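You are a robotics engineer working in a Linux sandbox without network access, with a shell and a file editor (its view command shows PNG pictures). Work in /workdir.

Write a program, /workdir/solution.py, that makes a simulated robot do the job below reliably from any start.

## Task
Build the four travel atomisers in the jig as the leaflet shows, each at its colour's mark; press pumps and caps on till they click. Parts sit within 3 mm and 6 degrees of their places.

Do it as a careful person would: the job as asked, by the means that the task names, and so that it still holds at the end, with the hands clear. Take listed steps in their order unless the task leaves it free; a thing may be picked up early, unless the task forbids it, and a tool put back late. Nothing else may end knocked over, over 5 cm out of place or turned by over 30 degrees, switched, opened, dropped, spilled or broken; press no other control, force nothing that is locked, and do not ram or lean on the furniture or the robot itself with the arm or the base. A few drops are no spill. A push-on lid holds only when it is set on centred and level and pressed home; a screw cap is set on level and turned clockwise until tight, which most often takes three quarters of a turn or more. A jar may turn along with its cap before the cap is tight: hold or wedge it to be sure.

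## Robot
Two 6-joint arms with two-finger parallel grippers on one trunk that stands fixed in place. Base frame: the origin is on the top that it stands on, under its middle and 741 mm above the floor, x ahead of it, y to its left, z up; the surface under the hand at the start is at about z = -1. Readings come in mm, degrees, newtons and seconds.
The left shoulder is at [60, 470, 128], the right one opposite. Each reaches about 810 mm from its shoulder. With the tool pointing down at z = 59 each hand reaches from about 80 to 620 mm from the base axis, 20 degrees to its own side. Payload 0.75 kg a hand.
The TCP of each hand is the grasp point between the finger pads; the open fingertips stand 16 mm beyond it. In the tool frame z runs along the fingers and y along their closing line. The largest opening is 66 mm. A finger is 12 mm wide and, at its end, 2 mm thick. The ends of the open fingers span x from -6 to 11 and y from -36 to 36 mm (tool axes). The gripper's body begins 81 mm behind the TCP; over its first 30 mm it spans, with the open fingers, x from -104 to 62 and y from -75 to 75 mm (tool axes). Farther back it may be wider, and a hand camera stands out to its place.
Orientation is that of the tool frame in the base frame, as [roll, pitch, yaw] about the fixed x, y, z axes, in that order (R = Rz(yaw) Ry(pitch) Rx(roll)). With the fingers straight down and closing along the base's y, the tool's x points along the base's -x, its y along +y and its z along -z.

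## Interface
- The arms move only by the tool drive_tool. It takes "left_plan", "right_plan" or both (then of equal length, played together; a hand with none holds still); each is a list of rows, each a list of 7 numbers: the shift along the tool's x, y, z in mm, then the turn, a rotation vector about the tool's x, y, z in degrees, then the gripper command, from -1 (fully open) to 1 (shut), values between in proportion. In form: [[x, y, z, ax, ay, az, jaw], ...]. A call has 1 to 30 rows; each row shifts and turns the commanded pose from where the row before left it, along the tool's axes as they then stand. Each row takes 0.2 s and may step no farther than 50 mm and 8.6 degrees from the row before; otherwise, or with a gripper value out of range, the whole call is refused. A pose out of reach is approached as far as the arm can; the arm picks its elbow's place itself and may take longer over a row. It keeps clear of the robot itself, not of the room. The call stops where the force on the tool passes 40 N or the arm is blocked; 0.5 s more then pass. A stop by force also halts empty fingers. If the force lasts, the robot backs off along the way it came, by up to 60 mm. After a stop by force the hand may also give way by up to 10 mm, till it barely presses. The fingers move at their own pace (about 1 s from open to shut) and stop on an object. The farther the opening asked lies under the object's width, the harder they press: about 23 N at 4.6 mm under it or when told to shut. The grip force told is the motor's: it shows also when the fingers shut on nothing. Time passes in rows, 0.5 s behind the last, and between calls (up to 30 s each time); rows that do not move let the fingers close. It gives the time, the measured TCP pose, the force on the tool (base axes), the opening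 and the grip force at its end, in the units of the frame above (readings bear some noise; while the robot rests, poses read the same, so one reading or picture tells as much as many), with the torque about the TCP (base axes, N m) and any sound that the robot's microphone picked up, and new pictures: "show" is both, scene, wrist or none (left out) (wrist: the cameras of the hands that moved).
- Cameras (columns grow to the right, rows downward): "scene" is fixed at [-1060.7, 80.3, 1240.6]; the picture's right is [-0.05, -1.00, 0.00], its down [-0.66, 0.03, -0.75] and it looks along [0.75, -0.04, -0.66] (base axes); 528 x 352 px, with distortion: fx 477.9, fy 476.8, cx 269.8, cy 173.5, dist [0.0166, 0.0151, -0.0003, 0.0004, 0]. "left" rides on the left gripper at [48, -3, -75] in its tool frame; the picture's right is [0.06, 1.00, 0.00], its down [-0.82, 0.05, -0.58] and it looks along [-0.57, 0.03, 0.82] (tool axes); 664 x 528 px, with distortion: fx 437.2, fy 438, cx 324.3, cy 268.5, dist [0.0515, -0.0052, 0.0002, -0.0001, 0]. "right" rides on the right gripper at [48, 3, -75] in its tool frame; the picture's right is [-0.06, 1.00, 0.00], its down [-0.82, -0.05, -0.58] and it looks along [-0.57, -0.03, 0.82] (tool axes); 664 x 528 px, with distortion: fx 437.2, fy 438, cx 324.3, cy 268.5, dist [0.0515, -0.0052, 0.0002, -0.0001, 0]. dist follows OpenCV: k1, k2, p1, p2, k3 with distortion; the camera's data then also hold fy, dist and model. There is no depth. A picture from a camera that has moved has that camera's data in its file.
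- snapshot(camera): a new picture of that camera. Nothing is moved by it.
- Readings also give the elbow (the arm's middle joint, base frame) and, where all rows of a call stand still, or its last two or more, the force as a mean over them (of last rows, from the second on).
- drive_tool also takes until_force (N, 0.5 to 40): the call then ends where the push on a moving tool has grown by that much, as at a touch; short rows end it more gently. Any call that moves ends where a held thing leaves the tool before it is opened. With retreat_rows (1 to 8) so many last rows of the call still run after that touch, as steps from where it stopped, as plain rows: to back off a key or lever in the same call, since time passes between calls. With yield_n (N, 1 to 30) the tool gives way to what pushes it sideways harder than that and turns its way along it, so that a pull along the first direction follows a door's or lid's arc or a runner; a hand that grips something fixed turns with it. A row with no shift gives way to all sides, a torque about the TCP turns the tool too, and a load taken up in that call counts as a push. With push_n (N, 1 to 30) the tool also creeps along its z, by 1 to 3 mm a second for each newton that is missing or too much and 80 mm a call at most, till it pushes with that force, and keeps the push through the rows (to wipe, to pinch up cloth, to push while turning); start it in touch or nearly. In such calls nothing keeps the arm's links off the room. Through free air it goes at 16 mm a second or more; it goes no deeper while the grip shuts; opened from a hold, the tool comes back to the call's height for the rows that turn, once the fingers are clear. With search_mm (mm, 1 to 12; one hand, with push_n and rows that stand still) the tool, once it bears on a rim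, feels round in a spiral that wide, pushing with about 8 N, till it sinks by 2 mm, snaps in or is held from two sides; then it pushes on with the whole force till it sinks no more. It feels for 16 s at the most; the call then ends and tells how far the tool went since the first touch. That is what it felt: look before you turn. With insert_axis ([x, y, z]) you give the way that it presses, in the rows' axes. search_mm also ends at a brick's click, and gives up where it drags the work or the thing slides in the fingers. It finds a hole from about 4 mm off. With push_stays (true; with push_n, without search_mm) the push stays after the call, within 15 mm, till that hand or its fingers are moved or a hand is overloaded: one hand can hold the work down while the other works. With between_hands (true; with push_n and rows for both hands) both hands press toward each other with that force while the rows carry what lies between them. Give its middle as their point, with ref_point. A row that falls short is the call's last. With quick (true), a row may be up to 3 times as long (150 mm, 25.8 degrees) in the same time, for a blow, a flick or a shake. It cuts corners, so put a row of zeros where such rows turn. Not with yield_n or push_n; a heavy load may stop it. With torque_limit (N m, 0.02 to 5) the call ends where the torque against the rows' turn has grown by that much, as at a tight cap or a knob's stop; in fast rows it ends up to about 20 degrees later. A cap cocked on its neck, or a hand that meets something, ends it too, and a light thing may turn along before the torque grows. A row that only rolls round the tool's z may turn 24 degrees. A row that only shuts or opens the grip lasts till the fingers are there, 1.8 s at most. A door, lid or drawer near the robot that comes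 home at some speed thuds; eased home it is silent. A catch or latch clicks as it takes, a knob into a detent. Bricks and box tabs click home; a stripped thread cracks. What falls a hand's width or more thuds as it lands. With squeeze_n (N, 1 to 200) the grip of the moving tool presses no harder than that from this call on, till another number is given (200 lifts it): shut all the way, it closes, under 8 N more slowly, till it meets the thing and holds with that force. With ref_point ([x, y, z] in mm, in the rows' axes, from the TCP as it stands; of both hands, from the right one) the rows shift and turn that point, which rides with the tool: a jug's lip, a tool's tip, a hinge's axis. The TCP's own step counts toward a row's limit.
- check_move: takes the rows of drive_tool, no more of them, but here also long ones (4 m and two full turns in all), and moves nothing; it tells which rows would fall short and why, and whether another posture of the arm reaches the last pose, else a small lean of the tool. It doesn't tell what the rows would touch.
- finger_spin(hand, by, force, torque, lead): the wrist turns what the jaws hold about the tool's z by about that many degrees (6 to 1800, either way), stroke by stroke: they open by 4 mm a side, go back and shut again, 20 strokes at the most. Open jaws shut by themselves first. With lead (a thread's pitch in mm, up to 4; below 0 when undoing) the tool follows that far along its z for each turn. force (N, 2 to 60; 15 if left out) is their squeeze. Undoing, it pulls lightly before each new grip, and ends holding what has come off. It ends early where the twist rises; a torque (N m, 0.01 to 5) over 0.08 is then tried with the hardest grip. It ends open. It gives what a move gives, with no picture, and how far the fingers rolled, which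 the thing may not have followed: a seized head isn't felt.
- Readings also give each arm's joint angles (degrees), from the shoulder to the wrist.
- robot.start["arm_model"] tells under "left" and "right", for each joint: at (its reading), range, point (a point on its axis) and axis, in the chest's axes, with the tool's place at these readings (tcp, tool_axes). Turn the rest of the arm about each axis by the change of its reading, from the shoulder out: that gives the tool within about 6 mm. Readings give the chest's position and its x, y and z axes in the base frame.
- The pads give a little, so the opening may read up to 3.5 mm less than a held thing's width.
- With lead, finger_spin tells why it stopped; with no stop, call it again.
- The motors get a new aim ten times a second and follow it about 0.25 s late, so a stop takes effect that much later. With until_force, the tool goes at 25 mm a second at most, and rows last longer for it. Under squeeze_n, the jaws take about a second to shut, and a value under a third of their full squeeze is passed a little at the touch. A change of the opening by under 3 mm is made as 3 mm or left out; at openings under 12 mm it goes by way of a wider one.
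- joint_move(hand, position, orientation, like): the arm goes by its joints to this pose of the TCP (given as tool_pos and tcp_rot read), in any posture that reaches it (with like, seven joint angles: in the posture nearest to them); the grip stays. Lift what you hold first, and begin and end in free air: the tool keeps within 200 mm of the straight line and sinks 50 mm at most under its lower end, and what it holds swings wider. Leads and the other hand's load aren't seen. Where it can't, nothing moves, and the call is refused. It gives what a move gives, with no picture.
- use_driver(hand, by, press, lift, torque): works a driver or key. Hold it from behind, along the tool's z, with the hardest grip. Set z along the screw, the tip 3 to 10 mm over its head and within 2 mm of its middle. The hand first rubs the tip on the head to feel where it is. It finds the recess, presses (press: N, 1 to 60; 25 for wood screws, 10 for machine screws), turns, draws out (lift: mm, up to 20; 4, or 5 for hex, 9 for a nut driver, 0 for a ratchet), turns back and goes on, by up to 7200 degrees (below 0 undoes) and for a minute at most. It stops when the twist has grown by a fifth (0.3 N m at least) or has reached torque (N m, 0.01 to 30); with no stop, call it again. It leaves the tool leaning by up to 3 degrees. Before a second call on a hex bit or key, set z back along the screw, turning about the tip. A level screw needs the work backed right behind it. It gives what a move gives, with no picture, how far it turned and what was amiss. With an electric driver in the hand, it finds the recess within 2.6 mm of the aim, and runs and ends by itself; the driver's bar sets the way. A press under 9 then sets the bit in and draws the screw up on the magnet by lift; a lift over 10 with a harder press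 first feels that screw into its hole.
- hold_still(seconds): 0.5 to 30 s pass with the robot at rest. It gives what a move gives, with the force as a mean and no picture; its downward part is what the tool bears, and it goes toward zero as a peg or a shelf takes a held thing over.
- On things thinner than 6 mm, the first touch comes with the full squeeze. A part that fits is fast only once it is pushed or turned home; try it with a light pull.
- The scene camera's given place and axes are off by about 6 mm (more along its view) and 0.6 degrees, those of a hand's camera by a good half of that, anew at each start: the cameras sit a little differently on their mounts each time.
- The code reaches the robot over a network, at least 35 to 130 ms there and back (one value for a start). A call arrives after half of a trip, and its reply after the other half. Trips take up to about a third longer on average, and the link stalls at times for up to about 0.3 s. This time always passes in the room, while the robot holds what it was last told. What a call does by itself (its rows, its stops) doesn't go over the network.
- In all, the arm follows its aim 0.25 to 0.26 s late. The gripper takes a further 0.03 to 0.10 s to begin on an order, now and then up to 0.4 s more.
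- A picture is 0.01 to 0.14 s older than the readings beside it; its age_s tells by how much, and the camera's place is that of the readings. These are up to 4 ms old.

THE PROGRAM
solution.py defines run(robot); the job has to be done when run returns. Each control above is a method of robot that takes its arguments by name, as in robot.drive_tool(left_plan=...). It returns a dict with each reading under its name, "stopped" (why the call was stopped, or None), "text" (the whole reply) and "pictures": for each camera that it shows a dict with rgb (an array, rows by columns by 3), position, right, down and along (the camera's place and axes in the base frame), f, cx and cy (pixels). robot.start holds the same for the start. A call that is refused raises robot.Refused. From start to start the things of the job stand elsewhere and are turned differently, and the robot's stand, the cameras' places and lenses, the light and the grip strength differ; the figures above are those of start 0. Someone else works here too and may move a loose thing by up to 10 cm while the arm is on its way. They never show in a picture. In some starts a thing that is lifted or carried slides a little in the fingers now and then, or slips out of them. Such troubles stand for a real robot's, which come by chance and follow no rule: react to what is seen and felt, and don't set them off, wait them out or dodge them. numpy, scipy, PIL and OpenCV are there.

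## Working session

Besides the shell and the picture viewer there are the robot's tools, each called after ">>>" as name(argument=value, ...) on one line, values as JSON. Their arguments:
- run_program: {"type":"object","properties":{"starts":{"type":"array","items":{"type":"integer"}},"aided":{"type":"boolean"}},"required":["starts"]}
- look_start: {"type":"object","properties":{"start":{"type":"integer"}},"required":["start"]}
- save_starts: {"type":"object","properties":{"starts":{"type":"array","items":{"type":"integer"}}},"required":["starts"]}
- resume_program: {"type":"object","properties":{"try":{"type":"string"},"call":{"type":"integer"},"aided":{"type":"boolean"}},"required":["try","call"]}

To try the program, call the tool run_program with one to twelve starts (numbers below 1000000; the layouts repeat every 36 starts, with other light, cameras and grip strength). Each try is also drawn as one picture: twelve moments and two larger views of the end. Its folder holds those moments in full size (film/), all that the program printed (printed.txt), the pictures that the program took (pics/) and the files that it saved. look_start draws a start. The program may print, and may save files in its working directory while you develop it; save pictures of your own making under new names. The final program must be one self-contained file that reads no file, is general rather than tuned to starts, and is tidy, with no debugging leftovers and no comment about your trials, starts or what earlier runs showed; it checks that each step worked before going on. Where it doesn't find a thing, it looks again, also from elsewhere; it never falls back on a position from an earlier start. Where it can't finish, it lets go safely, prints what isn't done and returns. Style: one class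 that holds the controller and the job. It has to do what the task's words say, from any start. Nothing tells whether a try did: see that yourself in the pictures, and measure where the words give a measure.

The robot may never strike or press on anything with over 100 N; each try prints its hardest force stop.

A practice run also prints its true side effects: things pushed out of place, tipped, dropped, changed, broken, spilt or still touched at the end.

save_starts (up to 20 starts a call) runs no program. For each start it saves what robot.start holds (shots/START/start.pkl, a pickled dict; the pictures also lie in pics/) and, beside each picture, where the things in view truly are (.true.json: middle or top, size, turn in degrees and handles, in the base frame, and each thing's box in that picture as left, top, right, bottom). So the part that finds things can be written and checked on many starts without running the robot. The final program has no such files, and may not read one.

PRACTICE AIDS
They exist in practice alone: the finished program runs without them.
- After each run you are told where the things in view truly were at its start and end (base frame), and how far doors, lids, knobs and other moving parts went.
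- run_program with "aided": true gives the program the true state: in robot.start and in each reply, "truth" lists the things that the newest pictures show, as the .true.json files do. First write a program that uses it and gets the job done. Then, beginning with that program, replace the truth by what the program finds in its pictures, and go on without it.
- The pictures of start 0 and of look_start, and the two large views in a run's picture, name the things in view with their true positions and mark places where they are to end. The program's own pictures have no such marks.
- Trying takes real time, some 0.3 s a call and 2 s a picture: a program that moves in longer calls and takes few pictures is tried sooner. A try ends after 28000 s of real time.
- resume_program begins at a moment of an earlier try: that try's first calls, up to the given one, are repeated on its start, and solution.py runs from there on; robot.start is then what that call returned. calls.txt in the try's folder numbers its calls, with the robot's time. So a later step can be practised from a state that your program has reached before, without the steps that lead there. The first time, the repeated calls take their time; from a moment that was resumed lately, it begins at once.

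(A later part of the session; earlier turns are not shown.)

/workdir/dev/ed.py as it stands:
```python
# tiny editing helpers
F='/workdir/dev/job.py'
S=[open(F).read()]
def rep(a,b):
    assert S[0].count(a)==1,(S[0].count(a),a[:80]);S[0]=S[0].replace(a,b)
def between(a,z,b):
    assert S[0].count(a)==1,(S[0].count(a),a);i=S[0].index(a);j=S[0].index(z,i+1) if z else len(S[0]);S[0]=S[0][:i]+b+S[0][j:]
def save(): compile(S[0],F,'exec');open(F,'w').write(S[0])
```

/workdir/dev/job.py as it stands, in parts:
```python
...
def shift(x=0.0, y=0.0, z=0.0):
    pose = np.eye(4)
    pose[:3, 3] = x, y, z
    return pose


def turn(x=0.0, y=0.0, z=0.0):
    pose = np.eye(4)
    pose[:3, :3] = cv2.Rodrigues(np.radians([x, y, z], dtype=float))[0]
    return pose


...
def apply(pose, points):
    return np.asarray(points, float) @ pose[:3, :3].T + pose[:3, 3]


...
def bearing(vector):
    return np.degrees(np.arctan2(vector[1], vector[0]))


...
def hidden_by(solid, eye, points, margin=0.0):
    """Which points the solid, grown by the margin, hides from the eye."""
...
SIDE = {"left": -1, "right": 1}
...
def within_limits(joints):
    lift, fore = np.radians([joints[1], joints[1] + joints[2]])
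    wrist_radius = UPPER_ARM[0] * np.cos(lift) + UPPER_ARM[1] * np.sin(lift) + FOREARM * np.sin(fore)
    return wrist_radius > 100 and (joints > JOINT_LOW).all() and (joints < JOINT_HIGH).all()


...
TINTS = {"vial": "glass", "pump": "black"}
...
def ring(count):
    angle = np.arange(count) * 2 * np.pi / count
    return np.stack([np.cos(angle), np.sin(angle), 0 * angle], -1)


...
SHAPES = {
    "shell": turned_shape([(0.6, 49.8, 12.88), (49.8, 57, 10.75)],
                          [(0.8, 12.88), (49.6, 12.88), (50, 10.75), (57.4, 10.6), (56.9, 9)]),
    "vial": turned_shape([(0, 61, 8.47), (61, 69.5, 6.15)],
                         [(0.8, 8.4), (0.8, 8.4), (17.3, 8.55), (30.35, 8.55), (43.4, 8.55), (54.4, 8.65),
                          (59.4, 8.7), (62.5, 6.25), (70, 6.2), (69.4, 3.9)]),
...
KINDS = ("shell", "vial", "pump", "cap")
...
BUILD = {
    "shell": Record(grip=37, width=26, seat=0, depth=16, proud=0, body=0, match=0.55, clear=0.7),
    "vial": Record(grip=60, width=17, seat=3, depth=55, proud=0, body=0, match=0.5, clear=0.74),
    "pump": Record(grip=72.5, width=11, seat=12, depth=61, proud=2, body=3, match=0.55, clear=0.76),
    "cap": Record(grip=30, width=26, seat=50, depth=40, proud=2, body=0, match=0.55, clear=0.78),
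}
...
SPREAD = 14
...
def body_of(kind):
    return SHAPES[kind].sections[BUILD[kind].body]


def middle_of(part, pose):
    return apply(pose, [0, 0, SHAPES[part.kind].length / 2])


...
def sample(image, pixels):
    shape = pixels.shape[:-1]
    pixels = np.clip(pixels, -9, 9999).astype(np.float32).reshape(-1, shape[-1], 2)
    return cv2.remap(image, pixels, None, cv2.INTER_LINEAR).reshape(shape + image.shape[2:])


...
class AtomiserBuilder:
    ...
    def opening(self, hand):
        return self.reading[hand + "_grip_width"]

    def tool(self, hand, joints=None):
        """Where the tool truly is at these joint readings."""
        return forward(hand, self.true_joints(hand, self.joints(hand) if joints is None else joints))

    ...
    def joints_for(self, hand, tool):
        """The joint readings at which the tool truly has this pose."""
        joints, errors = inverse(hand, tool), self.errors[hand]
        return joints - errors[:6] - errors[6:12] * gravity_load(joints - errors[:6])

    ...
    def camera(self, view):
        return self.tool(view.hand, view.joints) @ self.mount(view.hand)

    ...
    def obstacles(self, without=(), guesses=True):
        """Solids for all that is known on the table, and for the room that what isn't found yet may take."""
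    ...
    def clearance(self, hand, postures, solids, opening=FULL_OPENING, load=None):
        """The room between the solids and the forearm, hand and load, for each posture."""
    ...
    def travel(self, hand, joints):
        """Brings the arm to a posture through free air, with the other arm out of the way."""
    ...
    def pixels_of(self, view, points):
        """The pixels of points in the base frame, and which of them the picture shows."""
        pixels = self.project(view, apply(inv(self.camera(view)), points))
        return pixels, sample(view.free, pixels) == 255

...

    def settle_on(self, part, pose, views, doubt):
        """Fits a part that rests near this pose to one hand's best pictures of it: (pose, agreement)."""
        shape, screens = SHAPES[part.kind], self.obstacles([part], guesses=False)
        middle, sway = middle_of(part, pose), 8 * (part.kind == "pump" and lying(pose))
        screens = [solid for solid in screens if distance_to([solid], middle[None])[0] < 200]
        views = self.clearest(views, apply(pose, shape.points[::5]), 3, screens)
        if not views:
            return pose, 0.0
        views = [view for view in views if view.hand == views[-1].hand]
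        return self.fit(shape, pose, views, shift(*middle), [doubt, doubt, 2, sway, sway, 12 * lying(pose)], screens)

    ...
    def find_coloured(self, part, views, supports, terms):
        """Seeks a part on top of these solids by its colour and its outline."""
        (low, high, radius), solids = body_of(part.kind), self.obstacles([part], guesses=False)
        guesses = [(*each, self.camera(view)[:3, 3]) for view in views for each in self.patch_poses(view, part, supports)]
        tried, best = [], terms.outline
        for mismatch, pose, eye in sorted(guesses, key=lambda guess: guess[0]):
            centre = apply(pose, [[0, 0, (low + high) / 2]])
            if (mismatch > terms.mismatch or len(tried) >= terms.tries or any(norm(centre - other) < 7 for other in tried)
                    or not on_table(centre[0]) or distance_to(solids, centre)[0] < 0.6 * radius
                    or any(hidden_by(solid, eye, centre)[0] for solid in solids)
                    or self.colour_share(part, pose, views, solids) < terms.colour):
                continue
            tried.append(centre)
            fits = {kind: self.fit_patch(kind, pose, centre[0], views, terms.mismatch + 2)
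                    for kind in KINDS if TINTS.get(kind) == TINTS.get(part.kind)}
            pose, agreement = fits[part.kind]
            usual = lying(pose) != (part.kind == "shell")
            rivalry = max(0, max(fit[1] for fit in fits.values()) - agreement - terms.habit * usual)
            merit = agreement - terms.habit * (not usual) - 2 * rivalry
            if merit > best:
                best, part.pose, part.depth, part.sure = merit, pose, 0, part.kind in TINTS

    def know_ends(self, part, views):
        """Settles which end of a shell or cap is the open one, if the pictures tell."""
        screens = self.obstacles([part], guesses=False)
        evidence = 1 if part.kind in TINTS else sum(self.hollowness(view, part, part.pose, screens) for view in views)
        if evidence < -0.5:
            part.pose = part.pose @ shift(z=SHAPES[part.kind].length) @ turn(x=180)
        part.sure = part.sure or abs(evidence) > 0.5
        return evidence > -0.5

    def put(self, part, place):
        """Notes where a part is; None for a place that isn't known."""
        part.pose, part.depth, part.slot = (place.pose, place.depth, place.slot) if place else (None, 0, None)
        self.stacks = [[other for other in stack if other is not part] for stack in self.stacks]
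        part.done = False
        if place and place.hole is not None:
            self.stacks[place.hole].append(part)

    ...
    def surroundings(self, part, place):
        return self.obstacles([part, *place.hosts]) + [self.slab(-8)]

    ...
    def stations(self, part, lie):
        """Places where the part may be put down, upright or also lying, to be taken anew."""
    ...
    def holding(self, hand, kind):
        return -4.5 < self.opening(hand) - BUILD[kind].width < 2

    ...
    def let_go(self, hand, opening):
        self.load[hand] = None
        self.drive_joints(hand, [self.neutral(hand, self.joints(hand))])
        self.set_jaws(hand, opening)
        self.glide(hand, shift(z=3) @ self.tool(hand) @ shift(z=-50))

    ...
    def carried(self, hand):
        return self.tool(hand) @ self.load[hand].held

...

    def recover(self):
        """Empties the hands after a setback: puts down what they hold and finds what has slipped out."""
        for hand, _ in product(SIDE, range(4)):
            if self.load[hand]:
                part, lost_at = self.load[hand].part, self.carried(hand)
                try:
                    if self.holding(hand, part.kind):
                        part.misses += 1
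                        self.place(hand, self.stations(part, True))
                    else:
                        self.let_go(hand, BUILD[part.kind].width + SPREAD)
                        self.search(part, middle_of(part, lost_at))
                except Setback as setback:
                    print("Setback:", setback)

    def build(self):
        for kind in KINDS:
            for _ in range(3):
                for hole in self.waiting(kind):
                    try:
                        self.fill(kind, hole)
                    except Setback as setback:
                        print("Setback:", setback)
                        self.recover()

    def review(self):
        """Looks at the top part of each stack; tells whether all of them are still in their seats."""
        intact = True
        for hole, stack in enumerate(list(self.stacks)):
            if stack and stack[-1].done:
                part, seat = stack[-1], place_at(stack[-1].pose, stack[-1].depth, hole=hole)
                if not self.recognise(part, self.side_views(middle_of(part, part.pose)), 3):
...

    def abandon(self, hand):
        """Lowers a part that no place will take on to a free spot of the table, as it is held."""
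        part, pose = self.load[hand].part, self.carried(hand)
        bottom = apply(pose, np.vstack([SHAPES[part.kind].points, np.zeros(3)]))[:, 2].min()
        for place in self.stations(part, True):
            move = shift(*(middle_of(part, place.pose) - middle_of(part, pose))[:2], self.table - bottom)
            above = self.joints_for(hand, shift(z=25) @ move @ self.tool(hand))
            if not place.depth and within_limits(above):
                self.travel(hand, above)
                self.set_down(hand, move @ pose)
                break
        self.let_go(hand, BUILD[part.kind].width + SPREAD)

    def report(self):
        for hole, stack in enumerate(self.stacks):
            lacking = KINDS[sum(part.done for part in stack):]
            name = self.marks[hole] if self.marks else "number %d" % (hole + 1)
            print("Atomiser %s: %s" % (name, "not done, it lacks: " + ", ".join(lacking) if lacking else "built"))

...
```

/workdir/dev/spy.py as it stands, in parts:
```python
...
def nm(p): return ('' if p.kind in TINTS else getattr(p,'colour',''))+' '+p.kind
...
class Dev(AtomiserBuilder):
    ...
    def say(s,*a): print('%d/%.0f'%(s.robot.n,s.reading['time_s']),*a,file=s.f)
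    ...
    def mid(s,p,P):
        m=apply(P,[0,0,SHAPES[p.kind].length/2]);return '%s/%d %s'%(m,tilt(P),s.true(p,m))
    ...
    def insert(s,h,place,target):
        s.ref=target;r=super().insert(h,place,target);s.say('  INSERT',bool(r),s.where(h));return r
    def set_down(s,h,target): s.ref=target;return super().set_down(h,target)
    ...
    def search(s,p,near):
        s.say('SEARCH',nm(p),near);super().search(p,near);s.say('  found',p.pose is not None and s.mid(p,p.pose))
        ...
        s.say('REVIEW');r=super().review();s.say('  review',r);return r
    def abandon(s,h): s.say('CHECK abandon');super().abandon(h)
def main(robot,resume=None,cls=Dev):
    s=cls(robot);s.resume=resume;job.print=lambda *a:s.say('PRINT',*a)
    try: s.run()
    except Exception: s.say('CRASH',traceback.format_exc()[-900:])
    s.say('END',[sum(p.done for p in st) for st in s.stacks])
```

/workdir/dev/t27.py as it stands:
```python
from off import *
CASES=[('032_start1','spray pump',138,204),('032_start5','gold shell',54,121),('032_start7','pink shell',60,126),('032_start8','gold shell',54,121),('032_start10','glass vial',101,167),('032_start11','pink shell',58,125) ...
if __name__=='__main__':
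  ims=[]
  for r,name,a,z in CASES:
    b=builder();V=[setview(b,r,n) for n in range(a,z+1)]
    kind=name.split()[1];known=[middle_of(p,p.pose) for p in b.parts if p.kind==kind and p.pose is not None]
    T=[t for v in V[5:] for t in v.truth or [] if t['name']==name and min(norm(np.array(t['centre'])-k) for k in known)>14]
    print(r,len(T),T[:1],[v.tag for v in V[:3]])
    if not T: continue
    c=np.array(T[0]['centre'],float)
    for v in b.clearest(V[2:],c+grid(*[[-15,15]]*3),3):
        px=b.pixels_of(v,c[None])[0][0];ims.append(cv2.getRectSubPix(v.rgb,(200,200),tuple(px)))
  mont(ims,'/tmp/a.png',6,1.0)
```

View /tmp/a.png

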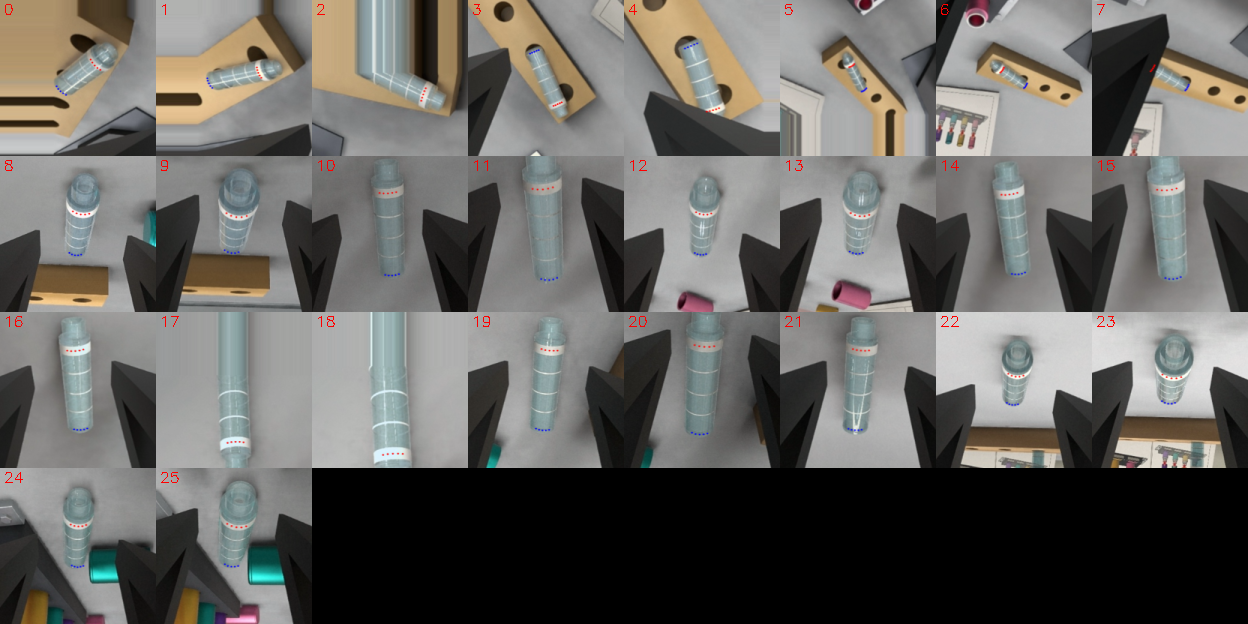

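```bash
cd /workdir/dev; cat > e5.py <<'E'
from ed import *
rep('''    def settle_on(self, part''','''    def banding(self, view, part, pose, screens):
        """Above zero where the picture shows a vial's white band at the end where the pose has it, else below."""
        eye, (low, high, radius) = self.camera(view)[:3, 3], body_of(part.kind)
        facing = pose @ turn(z=bearing(apply(inv(pose), eye)) - 30)
        points = apply(facing, [radius * ring(24)[:5] + [0, 0, height] for height in (high - 4, low + 4)])
        pixels, shown = self.pixels_of(view, points)
        if not shown.all() or any(hidden_by(solid, eye, points, -1).any() for solid in screens):
            return 0.0
        neck, foot = np.median(np.log(sample(view.rgb, pixels)[..., 0] + 4.0), 1)
        return np.clip((neck - foot) / 0.35, -1, 1)

    def settle_on(self, part''')
between('    def know_ends(self','    def put(self','''    def know_ends(self, part, views):
        """Settles which way round a loose part is, if the pictures tell; False where they have turned it over."""
        if part.kind == "pump" or part.kind == "vial" and part.depth:
            return True
        sign, length = (self.banding, body_of("vial")[1]) if part.kind == "vial" else (self.hollowness, SHAPES[part.kind].length)
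        evidence = sum(sign(view, part, part.pose, self.obstacles([part], guesses=False)) for view in views)
        if evidence < -0.5:
            part.pose = part.pose @ shift(z=length) @ turn(x=180)
        part.sure = part.sure or abs(evidence) > 0.5
        return evidence > -0.5

''')
rep('merit, pose, 0, part.kind in TINTS','merit, pose, 0, part.kind == "pump"')
between('    def recover(self):','    def build(self):','''    def recover(self):
        """Empties the hands after a setback: puts down what they hold and finds what has slipped out."""
        for hand, attempt in product(SIDE, range(5)):
            if self.load[hand]:
                part = self.load[hand].part
                try:
                    if self.holding(hand, part.kind) and attempt < 3:
                        part.misses += 1
                        self.place(hand, self.stations(part, True))
                    else:
                        self.search(part, self.abandon(hand))
                except Setback as setback:
                    print("Setback:", setback)

    def abandon(self, hand):
        """Opens the hand, after lowering what it still holds on to a free spot; gives the place."""
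        part, pose = self.load[hand].part, self.carried(hand)
        bottom = apply(pose, np.vstack([SHAPES[part.kind].points, np.zeros(3)]))[:, 2].min()
        for place in self.stations(part, True) if self.holding(hand, part.kind) else ():
            move = shift(*(middle_of(part, place.pose) - middle_of(part, pose))[:2], self.table - bottom)
            down, above = (self.joints_for(hand, shift(z=up) @ move @ self.tool(hand)) for up in (0, 25))
            if (not place.depth and within_limits(down) and within_limits(above)
                    and self.clearance(hand, [down], self.surroundings(part, place))[0] > 0):
                self.travel(hand, above)
                self.set_down(hand, move @ pose)
                break
        left_at = middle_of(part, self.carried(hand))
        self.let_go(hand, BUILD[part.kind].width + SPREAD)
        return left_at

''')
between('''    def abandon(self, hand):
        """Lowers a part''','    def report(self','')
save()
E
python e5.py; sed -i "s/def abandon(s,h): s.say('CHECK abandon');super().abandon(h)/def abandon(s,h):\n        if s.holding(h,s.load[h].part.kind): s.say('CHECK abandon')\n        return super().abandon(h)/" spy.py
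cat > drop.py <<'E'
# practice only: lets the load fall once for each kind, at a random moment, to try the recovery
from spy import *
class Drop(Dev):
    kinds=KINDS;rng=None
    def drive(s,h,poses,**k):
        L=s.load[h];done=vars(s).setdefault('dropped',set())
        if L and L.part.kind in s.kinds and L.part.kind not in done and s.rng.uniform()<(len(poses)+2)/260:
            done.add(L.part.kind);n=s.rng.integers(len(poses)+1)
            if n: super().drive(h,poses[:n])
            poses=[s.sent[h]]
            s.say('CHECK DROP',nm(L.part),s.mid(L.part,s.carried(h)),[x.name for x in traceback.extract_stack()[-6:-1]][:3])
            j=1-2*(s.opening(h)+9)/66
            s.robot.drive_tool(**{h+'_plan':[[0]*6+[j]]*4+[[0]*6+[1]]*2})
        return super().drive(h,poses,**k)
E
cat > ../solution.py <<'E'
import sys; sys.path.insert(0,'/workdir/dev')
from drop import *
def run(robot):
    n=int(os.getcwd().split('start')[-1]);Drop.rng=np.random.default_rng(n)
    main(robot,cls=Dev if n in(105,108) else Drop)
E
python t28.py | cut -c1-150
```

```text
032_start5 [255.0, -63.0, 47.0] [255 -61  48]/0 [255 -61  48]/0 [255 -61  48]/0 [254 -62  46]/0 [255 -61  49]/0 [255 -62  49]/0 [255 -62  49]/0 [255 -
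   plan right 10 room 33 cost 0 [ 0.  0.  0.] 1 0s
032_start7 [245.0, 329.0, 36.0] - - - - - - - [ 237  331   37]/90 [ 237  331   37]/90 [ 237  331   37]/90 4s
   plan left -70 room 3 cost 16 [-0.  11.   6.8] None 4s
032_start8 [289.0, -3.0, 31.0] [ 336 -219   35]/90 [290  -2  33]/90 [290  -3  33]/90 [290  -2  34]/90 [290  -2  34]/90 [290  -3  35]/90 [290  -3  35]/
   plan right -90 room 7 cost 8 [  0.    0.  -29.4] None 4s
032_start10 [244.0, 309.0, 33.0] [ 248  317   34]/90 [ 248  308   33]/89 [ 248  308   33]/89 - [ 248  316   34]/90 [ 248  316   34]/90 [ 248  316   34
   plan left -90 room 4 cost 3 [ 0.  0. -0.] None 2s
032_start11 [243.0, 181.0, 25.0] [ 248  185   29]/89 [ 248  184   28]/89 [ 248  184   29]/89 - [ 248  184   29]/90 [ 248  184   30]/90 - - - - 12s
   plan left -90 room 7 cost 9 [  0.   -0.  -29.4] None 5s
```

>>> run_program(starts=[105,108,12,13,14,15,16,17,18,19,20,21], aided=true)

```text
start 105: the program ran to its end; ended at 1374 s after 1066 calls; force stops 0; side effects: none; picture: runs/037_start105/film.png
truly, at the start (base frame, mm): pink shell middle [204.0, 5.0, 26.0], turned 166.0 degrees; glass vial middle [269.0, 270.0, 37.0], turned -72.0 degrees; gold shell middle [331.0, 43.0, 26.0], turned -125.0 degrees; glass vial middle [284.0, 225.0, 37.0], turned -72.0 degrees; teal shell middle [100.0, 349.0, 26.0], turned 26.0 degrees; purple shell middle [78.0, 57.0, 26.0], turned -23.0 degrees; glass vial middle [314.0, 134.0, 37.0], turned -72.0 degrees; pink cap middle [169.0, -320.0, 10.0], turned 83.0 degrees; gold cap middle [116.0, -74.0, 10.0], turned -147.0 degrees; teal cap middle [515.0, -327.0, 10.0], turned -105.0 degrees; purple cap middle [336.0, -147.0, 10.0], turned -25.0 degrees; leaflet middle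 [559.0, 2.0, 129.0], turned -92.0 degrees; pump holder middle [270.0, -298.0, 27.0], turned -65.0 degrees; vial holder middle [292.0, 202.0, 11.0], turned -72.0 degrees
truly, at the end (base frame, mm): pink shell middle [239.0, 58.0, 32.0], turned 112.0 degrees; gold shell middle [246.0, 5.0, 32.0], turned 150.0 degrees; teal shell middle [252.0, -49.0, 32.0], turned -122.0 degrees; purple shell middle [259.0, -102.0, 32.0], turned -4.0 degrees; glass vial middle [259.0, -102.0, 41.0], turned -89.0 degrees; pink cap middle [239.0, 58.0, 75.0], turned 142.0 degrees; gold cap middle [246.0, 5.0, 75.0], turned -93.0 degrees; teal cap middle [252.0, -49.0, 75.0], turned 122.0 degrees; spray pump middle [259.0, -102.0, 54.0], turned -28.0 degrees; purple cap middle [259.0, -102.0, 75.0], turned -143.0 degrees; pump holder middle [269.0, -298.0, 27.0], turned -65.0 degrees; vial holder middle [292.0, 203.0, 11.0], turned -72.0 degrees

start 108: the program ran to its end; ended at 1367 s after 1066 calls; force stops 0; side effects: none; picture: runs/037_start108/film.png
truly, at the start (base frame, mm): pink shell middle [370.0, 182.0, 28.0], turned -75.0 degrees; glass vial middle [373.0, 422.0, 39.0], turned -97.0 degrees; gold shell middle [274.0, 24.0, 28.0], turned 26.0 degrees; glass vial middle [367.0, 374.0, 39.0], turned -97.0 degrees; teal shell middle [31.0, 163.0, 28.0], turned -152.0 degrees; glass vial middle [361.0, 326.0, 39.0], turned -97.0 degrees; purple shell middle [122.0, 101.0, 28.0], turned -63.0 degrees; glass vial middle [356.0, 279.0, 39.0], turned -97.0 degrees; spray pump middle [199.0, -144.0, 44.0], turned -59.0 degrees; pink cap middle [66.0, -256.0, 12.0], turned -15.0 degrees; spray pump middle [224.0, -186.0, 44.0], turned -59.0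 degrees; gold cap middle [422.0, -279.0, 12.0], turned -151.0 degrees; spray pump middle [248.0, -227.0, 44.0], turned -59.0 degrees; teal cap middle [343.0, 24.0, 12.0], turned -49.0 degrees; spray pump middle [273.0, -268.0, 44.0], turned -59.0 degrees; purple cap middle [311.0, 86.0, 12.0], turned -4.0 degrees
truly, at the end (base frame, mm): pink shell middle [241.0, 150.0, 34.0], turned -94.0 degrees; gold shell middle [238.0, 96.0, 34.0], turned -36.0 degrees; teal shell middle [235.0, 42.0, 34.0], turned -111.0 degrees; purple shell middle [233.0, -12.0, 34.0], turned -38.0 degrees; pink cap middle [240.0, 150.0, 77.0], turned -75.0 degrees; gold cap middle [238.0, 96.0, 77.0], turned 152.0 degrees; teal cap middle [235.0, 42.0, 77.0], turned -132.0 degrees; purple cap middle [233.0, -12.0, 77.0], turned -158.0 degrees; vial holder middle [364.0, 350.0, 13.0], turned -98.0 degrees; pump holder middle [235.0, -207.0, 29.0], turned -60.0 degrees

start 12: the program ran to its end; ended at 1425 s after 1120 calls; force stops 0; side effects: none; picture: runs/037_start12/film.png
truly, at the start (base frame, mm): pink shell middle [219.0, -15.0, 22.0], turned 89.0 degrees; glass vial middle [339.0, 307.0, 33.0], turned -85.0 degrees; gold shell middle [107.0, 329.0, 22.0], turned -36.0 degrees; glass vial middle [344.0, 259.0, 33.0], turned -85.0 degrees; teal shell middle [220.0, 185.0, 22.0], turned 86.0 degrees; glass vial middle [348.0, 212.0, 33.0], turned -85.0 degrees; purple shell middle [175.0, -125.0, 22.0], turned -56.0 degrees; glass vial middle [353.0, 164.0, 33.0], turned -85.0 degrees; spray pump middle [344.0, -240.0, 38.0], turned -100.0 degrees; pink cap middle [494.0, -332.0, 6.0], turned -106.0 degrees; spray pump middle [335.0, -287.0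, 38.0], turned -100.0 degrees; gold cap middle [148.0, -215.0, 6.0], turned 68.0 degrees; spray pump middle [327.0, -335.0, 38.0], turned -100.0 degrees; teal cap middle [240.0, -156.0, 6.0], turned -130.0 degrees; spray pump middle [318.0, -382.0, 38.0], turned -100.0 degrees; purple cap middle [198.0, -289.0, 6.0], turned 25.0 degrees
truly, at the end (base frame, mm): pink shell middle [295.0, 25.0, 28.0], turned 105.0 degrees; gold shell middle [299.0, -29.0, 28.0], turned -163.0 degrees; teal shell middle [303.0, -84.0, 28.0], turned 49.0 degrees; purple shell middle [306.0, -138.0, 28.0], turned -80.0 degrees; pink cap middle [295.0, 25.0, 72.0], turned 112.0 degrees; gold cap middle [299.0, -29.0, 72.0], turned 136.0 degrees; teal cap middle [303.0, -84.0, 72.0], turned -4.0 degrees; purple cap middle [306.0, -138.0, 72.0], turned 144.0 degrees; pump holder middle [331.0, -311.0, 23.0], turned -100.0 degrees; vial holder middle [344.0, 237.0, 7.0], turned -84.0 degrees

start 13: the program ran to its end; ended at 1449 s after 1112 calls; force stops 0; side effects: none; picture: runs/037_start13/film.png
truly, at the start (base frame, mm): pink shell middle [129.0, 315.0, 24.0], turned -157.0 degrees; glass vial middle [249.0, 408.0, 35.0], turned -70.0 degrees; gold shell middle [404.0, -72.0, 24.0], turned -155.0 degrees; glass vial middle [265.0, 363.0, 35.0], turned -70.0 degrees; teal shell middle [414.0, 216.0, 24.0], turned 10.0 degrees; glass vial middle [282.0, 318.0, 35.0], turned -70.0 degrees; purple shell middle [113.0, 207.0, 24.0], turned 132.0 degrees; glass vial middle [298.0, 273.0, 35.0], turned -70.0 degrees; spray pump middle [257.0, -109.0, 40.0], turned -85.0 degrees; pink cap middle [334.0, -369.0, 8.0], turned 73.0 degrees; spray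 pump middle [261.0, -157.0, 40.0], turned -85.0 degrees; gold cap middle [192.0, -189.0, 8.0], turned 70.0 degrees; spray pump middle [265.0, -205.0, 40.0], turned -85.0 degrees; teal cap middle [398.0, 114.0, 8.0], turned -172.0 degrees; spray pump middle [269.0, -253.0, 40.0], turned -85.0 degrees; purple cap middle [191.0, 4.0, 8.0], turned -26.0 degrees
truly, at the end (base frame, mm): pink shell middle [300.0, 116.0, 30.0], turned 82.0 degrees; gold shell middle [302.0, 62.0, 30.0], turned -123.0 degrees; teal shell middle [305.0, 8.0, 30.0], turned -15.0 degrees; purple shell middle [308.0, -46.0, 30.0], turned 145.0 degrees; pink cap middle [300.0, 116.0, 73.0], turned -53.0 degrees; gold cap middle [302.0, 62.0, 73.0], turned -12.0 degrees; teal cap middle [305.0, 8.0, 73.0], turned -18.0 degrees; purple cap middle [308.0, -46.0, 73.0], turned -34.0 degrees; vial holder middle [272.0, 342.0, 9.0], turned -70.0 degrees; pump holder middle [262.0, -182.0, 25.0], turned -86.0 degrees

start 14: the program ran to its end; ended at 1592 s after 1221 calls; force stops 0; side effects: none; picture: runs/037_start14/film.png
truly, at the start (base frame, mm): pink shell middle [152.0, 99.0, 26.0], turned 134.0 degrees; glass vial middle [337.0, 263.0, 37.0], turned -115.0 degrees; gold shell middle [127.0, 286.0, 26.0], turned 34.0 degrees; glass vial middle [316.0, 220.0, 37.0], turned -115.0 degrees; teal shell middle [139.0, 221.0, 26.0], turned -22.0 degrees; glass vial middle [296.0, 176.0, 37.0], turned -115.0 degrees; purple shell middle [269.0, 362.0, 26.0], turned -129.0 degrees; glass vial middle [276.0, 133.0, 37.0], turned -115.0 degrees; spray pump middle [335.0, -225.0, 42.0], turned -101.0 degrees; pink cap middle [205.0, -231.0, 10.0], turned -1.0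 degrees; spray pump middle [327.0, -272.0, 42.0], turned -101.0 degrees; gold cap middle [469.0, -169.0, 10.0], turned -28.0 degrees; spray pump middle [318.0, -319.0, 42.0], turned -101.0 degrees; teal cap middle [458.0, -44.0, 10.0], turned -78.0 degrees; spray pump middle [309.0, -366.0, 42.0], turned -101.0 degrees; purple cap middle [192.0, -62.0, 10.0], turned -150.0 degrees
truly, at the end (base frame, mm): pink shell middle [314.0, 31.0, 32.0], turned 134.0 degrees; gold shell middle [314.0, -23.0, 32.0], turned 71.0 degrees; teal shell middle [314.0, -77.0, 32.0], turned -17.0 degrees; purple shell middle [315.0, -131.0, 32.0], turned -52.0 degrees; pink cap middle [314.0, 31.0, 75.0], turned 141.0 degrees; gold cap middle [314.0, -23.0, 75.0], turned 78.0 degrees; teal cap middle [314.0, -77.0, 75.0], turned 116.0 degrees; purple cap middle [315.0, -131.0, 75.0], turned 76.0 degrees; pump holder middle [319.0, -296.0, 27.0], turned -101.0 degrees; vial holder middle [305.0, 197.0, 11.0], turned -115.0 degrees

start 15: the program ran to its end; ended at 1491 s after 1121 calls; force stops 0; side effects: none; picture: runs/037_start15/film.png
truly, at the start (base frame, mm): pink shell middle [318.0, -36.0, 28.0], turned 76.0 degrees; glass vial middle [224.0, 341.0, 39.0], turned -39.0 degrees; gold shell middle [384.0, 88.0, 28.0], turned -61.0 degrees; glass vial middle [261.0, 311.0, 39.0], turned -39.0 degrees; teal shell middle [259.0, 77.0, 28.0], turned 30.0 degrees; glass vial middle [298.0, 280.0, 39.0], turned -39.0 degrees; purple shell middle [329.0, 39.0, 28.0], turned -28.0 degrees; glass vial middle [335.0, 250.0, 39.0], turned -39.0 degrees; spray pump middle [327.0, -148.0, 44.0], turned -51.0 degrees; pink cap middle [191.0, -151.0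, 12.0], turned -140.0 degrees; spray pump middle [357.0, -185.0, 44.0], turned -51.0 degrees; gold cap middle [247.0, -219.0, 12.0], turned 133.0 degrees; spray pump middle [388.0, -222.0, 44.0], turned -51.0 degrees; teal cap middle [97.0, 84.0, 12.0], turned -33.0 degrees; purple cap middle [94.0, -55.0, 12.0], turned 168.0 degrees; leaflet middle [535.0, 162.0, 132.0], turned -84.0 degrees
truly, at the end (base frame, mm): pink shell middle [219.0, 85.0, 34.0], turned 70.0 degrees; teal shell middle [241.0, -20.0, 34.0], turned -52.0 degrees; purple shell middle [253.0, -73.0, 34.0], turned -26.0 degrees; pink cap middle [219.0, 85.0, 77.0], turned -9.0 degrees; teal cap middle [241.0, -20.0, 77.0], turned -159.0 degrees; purple cap middle [253.0, -73.0, 77.0], turned -89.0 degrees; vial holder middle [279.0, 297.0, 13.0], turned -39.0 degrees; pump holder middle [372.0, -204.0, 29.0], turned -50.0 degrees

start 16: the program ran to its end; ended at 2559 s after 1761 calls; force stops 0; side effects: none; picture: runs/037_start16/film.png
truly, at the start (base frame, mm): pink shell middle [98.0, 6.0, 25.0], turned 48.0 degrees; glass vial middle [246.0, 281.0, 36.0], turned -119.0 degrees; gold shell middle [394.0, 343.0, 25.0], turned -21.0 degrees; glass vial middle [224.0, 239.0, 36.0], turned -119.0 degrees; teal shell middle [157.0, 385.0, 25.0], turned -62.0 degrees; glass vial middle [201.0, 197.0, 36.0], turned -119.0 degrees; purple shell middle [268.0, -106.0, 25.0], turned 6.0 degrees; glass vial middle [178.0, 155.0, 36.0], turned -119.0 degrees; spray pump middle [266.0, -265.0, 41.0], turned -87.0 degrees; pink cap middle [151.0, -304.0, 9.0], turned 132.0 degrees; gold cap middle [296.0, -501.0, 9.0], turned 127.0 degrees; spray pump middle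 [270.0, -360.0, 41.0], turned -87.0 degrees; teal cap middle [104.0, 67.0, 9.0], turned -22.0 degrees; purple cap middle [65.0, -93.0, 9.0], turned -107.0 degrees; pump holder middle [269.0, -336.0, 26.0], turned -87.0 degrees; vial holder middle [212.0, 218.0, 10.0], turned -119.0 degrees
truly, at the end (base frame, mm): pink shell middle [203.0, 13.0, 31.0], turned -5.0 degrees; gold shell middle [209.0, -40.0, 31.0], turned -74.0 degrees; teal shell middle [215.0, -94.0, 31.0], turned 58.0 degrees; purple shell middle [226.0, -147.0, 39.0], turned 18.0 degrees; pink cap middle [203.0, 13.0, 74.0], turned 150.0 degrees; gold cap middle [209.0, -40.0, 74.0], turned -173.0 degrees; teal cap middle [215.0, -94.0, 74.0], turned 174.0 degrees; purple cap middle [65.0, -93.0, 9.0], turned -107.0 degrees; pump holder middle [269.0, -337.0, 26.0], turned -87.0 degrees; vial holder middle [212.0, 220.0, 10.0], turned -119.0 degrees

start 17: the program ran to its end; ended at 2275 s after 1689 calls; force stops 0; side effects: none; picture: runs/037_start17/film.png
truly, at the start (base frame, mm): pink shell middle [170.0, 280.0, 29.0], turned -52.0 degrees; glass vial middle [284.0, 460.0, 40.0], turned -107.0 degrees; gold shell middle [144.0, 339.0, 29.0], turned 152.0 degrees; glass vial middle [270.0, 414.0, 40.0], turned -107.0 degrees; teal shell middle [71.0, 238.0, 29.0], turned 100.0 degrees; glass vial middle [256.0, 368.0, 40.0], turned -107.0 degrees; purple shell middle [329.0, 144.0, 29.0], turned 114.0 degrees; glass vial middle [242.0, 322.0, 40.0], turned -107.0 degrees; spray pump middle [292.0, -62.0, 45.0], turned -104.0 degrees; pink cap middle [247.0, 35.0, 13.0], turned -2.0 degrees; spray pump middle [280.0, -108.0, 45.0], turned -104.0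 degrees; gold cap middle [125.0, -286.0, 13.0], turned -110.0 degrees; spray pump middle [269.0, -155.0, 45.0], turned -104.0 degrees; teal cap middle [89.0, -98.0, 13.0], turned 61.0 degrees; spray pump middle [257.0, -201.0, 45.0], turned -104.0 degrees; purple cap middle [41.0, -174.0, 13.0], turned 135.0 degrees
truly, at the end (base frame, mm): pink shell middle [156.0, 165.0, 35.0], turned -63.0 degrees; gold shell middle [161.0, 111.0, 35.0], turned 164.0 degrees; teal shell middle [165.0, 58.0, 35.0], turned -34.0 degrees; purple shell middle [170.0, 4.0, 35.0], turned 87.0 degrees; pink cap middle [156.0, 165.0, 78.0], turned -27.0 degrees; gold cap middle [161.0, 111.0, 78.0], turned 12.0 degrees; teal cap middle [165.0, 58.0, 78.0], turned -129.0 degrees; purple cap middle [170.0, 4.0, 78.0], turned 139.0 degrees; vial holder middle [263.0, 391.0, 14.0], turned -107.0 degrees; leaflet middle [477.0, 224.0, 132.0], turned -82.0 degrees

start 18: the program ran to its end; ended at 2215 s after 1640 calls; force stops 0; side effects: none; picture: runs/037_start18/film.png
truly, at the start (base frame, mm): pink shell middle [138.0, 31.0, 28.0], turned 95.0 degrees; glass vial middle [174.0, 373.0, 39.0], turned -77.0 degrees; gold shell middle [370.0, 92.0, 28.0], turned 107.0 degrees; glass vial middle [184.0, 326.0, 39.0], turned -77.0 degrees; teal shell middle [305.0, 457.0, 28.0], turned 30.0 degrees; glass vial middle [195.0, 279.0, 39.0], turned -77.0 degrees; purple shell middle [360.0, -33.0, 28.0], turned -141.0 degrees; glass vial middle [206.0, 232.0, 39.0], turned -77.0 degrees; spray pump middle [299.0, -140.0, 44.0], turned -50.0 degrees; pink cap middle [435.0, -1.0, 12.0], turned -21.0 degrees; spray pump middle [329.0, -176.0, 44.0],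 turned -50.0 degrees; gold cap middle [225.0, 10.0, 12.0], turned 64.0 degrees; spray pump middle [360.0, -213.0, 44.0], turned -50.0 degrees; teal cap middle [188.0, -66.0, 12.0], turned 106.0 degrees; spray pump middle [391.0, -250.0, 44.0], turned -50.0 degrees; purple cap middle [276.0, -402.0, 12.0], turned 122.0 degrees
truly, at the end (base frame, mm): pink shell middle [268.0, 117.0, 34.0], turned 115.0 degrees; glass vial middle [268.0, 118.0, 43.0], turned 116.0 degrees; gold shell middle [273.0, 64.0, 34.0], turned 98.0 degrees; teal shell middle [278.0, 9.0, 34.0], turned -31.0 degrees; purple shell middle [283.0, -44.0, 34.0], turned -132.0 degrees; spray pump middle [341.0, 2.0, 8.0], turned -30.0 degrees; pink cap middle [435.0, -1.0, 12.0], turned -21.0 degrees; gold cap middle [273.0, 64.0, 77.0], turned 26.0 degrees; teal cap middle [278.0, 9.0, 77.0], turned 49.0 degrees; purple cap middle [283.0, -44.0, 77.0], turned 107.0 degrees; vial holder middle [188.0, 306.0, 13.0], turned -77.0 degrees; pump holder middle [344.0, -195.0, 29.0], turned -50.0 degrees

start 19: the program ran to its end; ended at 1619 s after 1211 calls; force stops 0; side effects: none; picture: runs/037_start19/film.png
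truly, at the start (base frame, mm): pink shell middle [282.0, 246.0, 28.0], turned 78.0 degrees; glass vial middle [375.0, 292.0, 39.0], turned -99.0 degrees; gold shell middle [442.0, 225.0, 28.0], turned -106.0 degrees; glass vial middle [368.0, 244.0, 39.0], turned -99.0 degrees; teal shell middle [421.0, 76.0, 28.0], turned -140.0 degrees; glass vial middle [361.0, 197.0, 39.0], turned -99.0 degrees; purple shell middle [262.0, 173.0, 28.0], turned 97.0 degrees; glass vial middle [353.0, 149.0, 39.0], turned -99.0 degrees; spray pump middle [278.0, -302.0, 44.0], turned -110.0 degrees; pink cap middle [116.0, -156.0, 12.0], turned -81.0 degrees; spray pump middle [262.0, -348.0, 44.0], turned -110.0 degrees; gold cap middle [352.0, -281.0, 12.0], turned -149.0 degrees; spray pump middle [246.0, -393.0, 44.0], turned -110.0 degrees; teal cap middle [56.0, -261.0, 12.0], turned 170.0 degrees; spray pump middle [229.0, -438.0, 44.0], turned -110.0 degrees; purple cap middle [160.0, -41.0, 12.0], turned 52.0 degrees
truly, at the end (base frame, mm): pink shell middle [274.0, 33.0, 34.0], turned 55.0 degrees; gold shell middle [264.0, -20.0, 34.0], turned -142.0 degrees; teal shell middle [254.0, -73.0, 34.0], turned -163.0 degrees; purple shell middle [245.0, -126.0, 34.0], turned 62.0 degrees; pink cap middle [274.0, 33.0, 77.0], turned 110.0 degrees; gold cap middle [264.0, -20.0, 77.0], turned 65.0 degrees; teal cap middle [254.0, -73.0, 77.0], turned -25.0 degrees; purple cap middle [245.0, -126.0, 77.0], turned 126.0 degrees; pump holder middle [252.0, -371.0, 29.0], turned -111.0 degrees; vial holder middle [364.0, 222.0, 13.0], turned -98.0 degrees

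start 20: the program ran to its end; ended at 1598 s after 1249 calls; force stops 0; side effects: none; picture: runs/037_start20/film.png
truly, at the start (base frame, mm): pink shell middle [351.0, 522.0, 24.0], turned -86.0 degrees; glass vial middle [306.0, 344.0, 35.0], turned -84.0 degrees; gold shell middle [198.0, 477.0, 24.0], turned -36.0 degrees; glass vial middle [311.0, 296.0, 35.0], turned -84.0 degrees; teal shell middle [51.0, 242.0, 24.0], turned -111.0 degrees; purple shell middle [417.0, 447.0, 24.0], turned 4.0 degrees; spray pump middle [298.0, -103.0, 40.0], turned -88.0 degrees; pink cap middle [368.0, -135.0, 8.0], turned -48.0 degrees; spray pump middle [300.0, -151.0, 40.0], turned -88.0 degrees; gold cap middle [157.0, 30.0, 8.0], turned 53.0 degrees; spray pump middle [302.0, -199.0, 40.0], turned -88.0 degrees; teal cap middle [339.0, 11.0, 8.0], turned 100.0 degrees; spray pump middle [304.0, -247.0, 40.0], turned -88.0 degrees; purple cap middle [101.0, -320.0, 8.0], turned -49.0 degrees; pump holder middle [301.0, -175.0, 25.0], turned -88.0 degrees; leaflet middle [496.0, 166.0, 127.0], turned -93.0 degrees
truly, at the end (base frame, mm): pink shell middle [240.0, 139.0, 30.0], turned -157.0 degrees; gold shell middle [241.0, 85.0, 30.0], turned 33.0 degrees; teal shell middle [242.0, 30.0, 30.0], turned -83.0 degrees; purple shell middle [242.0, -24.0, 30.0], turned -59.0 degrees; pink cap middle [240.0, 139.0, 73.0], turned -176.0 degrees; gold cap middle [241.0, 85.0, 73.0], turned -108.0 degrees; teal cap middle [242.0, 30.0, 73.0], turned -144.0 degrees; purple cap middle [242.0, -24.0, 73.0], turned -21.0 degrees; vial holder middle [312.0, 273.0, 9.0], turned -84.0 degrees; pump holder middle [300.0, -177.0, 25.0], turned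 -88.0 degrees; leaflet middle [496.0, 166.0, 127.0], turned -93.0 degrees

start 21: the program ran to its end; ended at 1434 s after 1113 calls; force stops 0; side effects: none; picture: runs/037_start21/film.png
truly, at the start (base frame, mm): pink shell middle [304.0, 71.0, 20.0], turned -129.0 degrees; glass vial middle [237.0, 333.0, 31.0], turned -51.0 degrees; gold shell middle [93.0, 190.0, 20.0], turned 60.0 degrees; glass vial middle [267.0, 296.0, 31.0], turned -51.0 degrees; teal shell middle [104.0, 46.0, 20.0], turned -83.0 degrees; glass vial middle [297.0, 258.0, 31.0], turned -51.0 degrees; purple shell middle [156.0, 219.0, 20.0], turned 40.0 degrees; glass vial middle [327.0, 221.0, 31.0], turned -51.0 degrees; spray pump middle [408.0, -112.0, 36.0], turned -97.0 degrees; pink cap middle [180.0, -134.0, 4.0], turned 12.0 degrees; spray pump middle [403.0, -160.0, 36.0], turned -97.0 degrees; gold cap middle [334.0, -388.0, 4.0], turned -29.0 degrees; spray pump middle [397.0, -207.0, 36.0], turned -97.0 degrees; teal cap middle [143.0, -50.0, 4.0], turned -168.0 degrees; spray pump middle [391.0, -255.0, 36.0], turned -97.0 degrees; purple cap middle [212.0, -31.0, 4.0], turned -140.0 degrees
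truly, at the end (base frame, mm): pink shell middle [257.0, 48.0, 26.0], turned -165.0 degrees; gold shell middle [270.0, -4.0, 26.0], turned 73.0 degrees; teal shell middle [284.0, -56.0, 26.0], turned -53.0 degrees; purple shell middle [297.0, -109.0, 26.0], turned 24.0 degrees; glass vial middle [297.0, -109.0, 35.0], turned 163.0 degrees; pink cap middle [257.0, 48.0, 69.0], turned 54.0 degrees; gold cap middle [270.0, -4.0, 69.0], turned 49.0 degrees; spray pump middle [297.0, -109.0, 48.0], turned -78.0 degrees; teal cap middle [284.0, -56.0, 69.0], turned -128.0 degrees; purple cap middle [297.0, -109.0, 69.0], turned -31.0 degrees; vial holder middle [280.0, 280.0, 5.0], turned -51.0 degrees; pump holder middle [398.0, -184.0, 21.0], turned -97.0 degrees
```

```bash
cd /workdir; cp dev/job.py dev/job_037.py; for s in 105 108 12 13 14 15 16 17 18 19 20 21; do echo == $s $(tail -1 runs/037_start$s/log.txt) drops $(grep -c DROP runs/037_start$s/log.txt) surveys $(grep -c SURVEY runs/037_start$s/log.txt) pecks $(grep -c PECK runs/037_start$s/log.txt) insfail $(grep -c "INSERT False" runs/037_start$s/log.txt); done; for s in 108 16 17 18; do echo == $s;  grep -E "CHECK|SEARCH|found|SETBACK" runs/037_start$s/log.txt | grep -v "PRINT" | sed 's/  */ /g' | cut -c1-115 | head -18; done
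```

```text
== 105 1066/1374 END [4, 4, 4, 4] drops 0 surveys 1 pecks 3 insfail 0
== 108 1066/1366 END [4, 4, 4, 4] drops 0 surveys 1 pecks 0 insfail 0
== 12 1120/1425 END [4, 4, 4, 4] drops 3 surveys 1 pecks 4 insfail 1
== 13 1112/1449 END [4, 4, 4, 4] drops 4 surveys 1 pecks 2 insfail 1
== 14 1221/1592 END [4, 4, 4, 4] drops 3 surveys 1 pecks 2 insfail 0
== 15 1121/1492 END [4, 4, 4, 4] drops 2 surveys 1 pecks 1 insfail 0
== 16 1761/2558 END [4, 4, 4, 0] drops 3 surveys 5 pecks 1 insfail 0
== 17 1689/2275 END [4, 4, 4, 4] drops 4 surveys 3 pecks 3 insfail 1
== 18 1640/2215 END [2, 4, 4, 4] drops 4 surveys 4 pecks 6 insfail 0
== 19 1211/1619 END [4, 4, 4, 4] drops 3 surveys 1 pecks 3 insfail 0
== 20 1249/1598 END [4, 4, 4, 4] drops 4 surveys 1 pecks 6 insfail 0
== 21 1113/1434 END [4, 4, 4, 4] drops 4 surveys 1 pecks 0 insfail 0
== 108
641/820 SEARCH pink cap [ 108.5 -243. 11.3]
647/826 found [ 109.1 -251.6 13.5]/90 T[114, -249, 12]/90
== 16
162/250 CHECK DROP purple shell [ 222.8 -145.7 64.2]/2 T[219, -146, 67]/3 ['insert', 'enter_leaning', 'carry_to']
164/253 SETBACK the shell has slipped out of the fingers
167/258 SEARCH purple shell [ 222.8 -146.1 63.1]
376/583 found False
479/721 SEARCH purple shell [214.7 -66.4 14.9]
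510/780 found [ 237.2 -147.2 42. ]/0 T[226, -147, 39]/13
518/796 SEARCH purple shell [ 234.9 -147.8 40.8]
721/1102 found False
721/1102 SEARCH purple shell [214.7 -66.4 14.9]
928/1426 found False
928/1426 SETBACK a shell is not found
928/1426 SEARCH purple shell [214.7 -66.4 14.9]
1134/1752 found False
1134/1752 SETBACK a shell is not found
1215/1857 CHECK DROP vial [230.3 243.4 118.4]/1 T[225, 243, 121]/1 ['fill', 'move', 'place']
1217/1860 SETBACK the vial has slipped out of the fingers
1220/1864 SEARCH vial [229.8 242.8 120.3]
1232/1880 found [202. 225.8 30. ]/90 T[198, 225, 32]/90
== 17
187/280 CHECK DROP teal shell [ 66.6 234.2 72.5]/1 T[69, 236, 74]/1 ['fill', 'move', 'place']
189/284 SETBACK the shell has slipped out of the fingers
192/288 SEARCH teal shell [ 66.8 233.7 75.2]
198/294 found [ 22.6 199.3 9.8]/90 T[25, 201, 13]/90
426/562 CHECK DROP vial [278.6 387.6 124.2]/2 T[276, 388, 128]/1 ['fill', 'move', 'place']
428/565 SETBACK the vial has slipped out of the fingers
431/569 SEARCH vial [279.2 385.7 125.3]
437/580 found [164.9 308.6 6.4]/90 T[276, 386, 63]/0
441/588 SEARCH vial [164.9 308.6 6.4]
640/870 found False
640/870 SETBACK a vial is not found
677/920 SEARCH vial [159.7 82. 18.3]
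882/1229 found [277.6 385.6 58.7]/0 T[276, 386, 63]/0
930/1294 CHECK DROP pump [153.9 163.4 135.4]/0 T[155, 165, 138]/0 ['place', 'look_in_hand', 'look_in_hand']
932/1297 SETBACK the pump has slipped out of the fingers
935/1302 SEARCH pump [153.8 163.5 135.4]
941/1311 found [153.3 163.2 56.2]/0 T[156, 165, 58]/0
1245/1701 CHECK DROP pink cap [ 182.2 -156.7 216. ]/50 T[185, -155, 218]/51 ['fill', 'move', 'place']
== 18
191/286 CHECK DROP teal shell [307.7 458.4 52.3]/0 T[304, 457, 53]/0 ['fill', 'move', 'place']
193/290 SETBACK the shell has slipped out of the fingers
196/294 SEARCH teal shell [307.7 458.5 52.3]
202/302 found [305.7 463.1 28.6]/0 T[302, 462, 28]/0
421/563 CHECK DROP vial [270.7 118.3 50.4]/0 T[267, 117, 50]/0 ['insert', 'insert', 'carry_to']
423/567 SETBACK the vial has slipped out of the fingers
426/571 SEARCH vial [270.9 117.5 50.2]
432/580 found [271.2 118.3 43.3]/0 T[268, 118, 43]/0
446/606 CHECK DROP pump [306.2 -12.5 150.5]/0 T[303, -13, 150]/0 ['fill', 'move', 'place']
448/610 SETBACK the pump has slipped out of the fingers
451/616 SEARCH pump [306.4 -11.3 150.7]
661/916 found False
821/1120 SEARCH pump [279. 37.5 20.6]
1033/1412 found False
1033/1412 SETBACK a pump is not found
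1033/1412 SEARCH pump [279. 37.5 20.6]
1247/1710 found False
1247/1710 SETBACK a pump is not found
```

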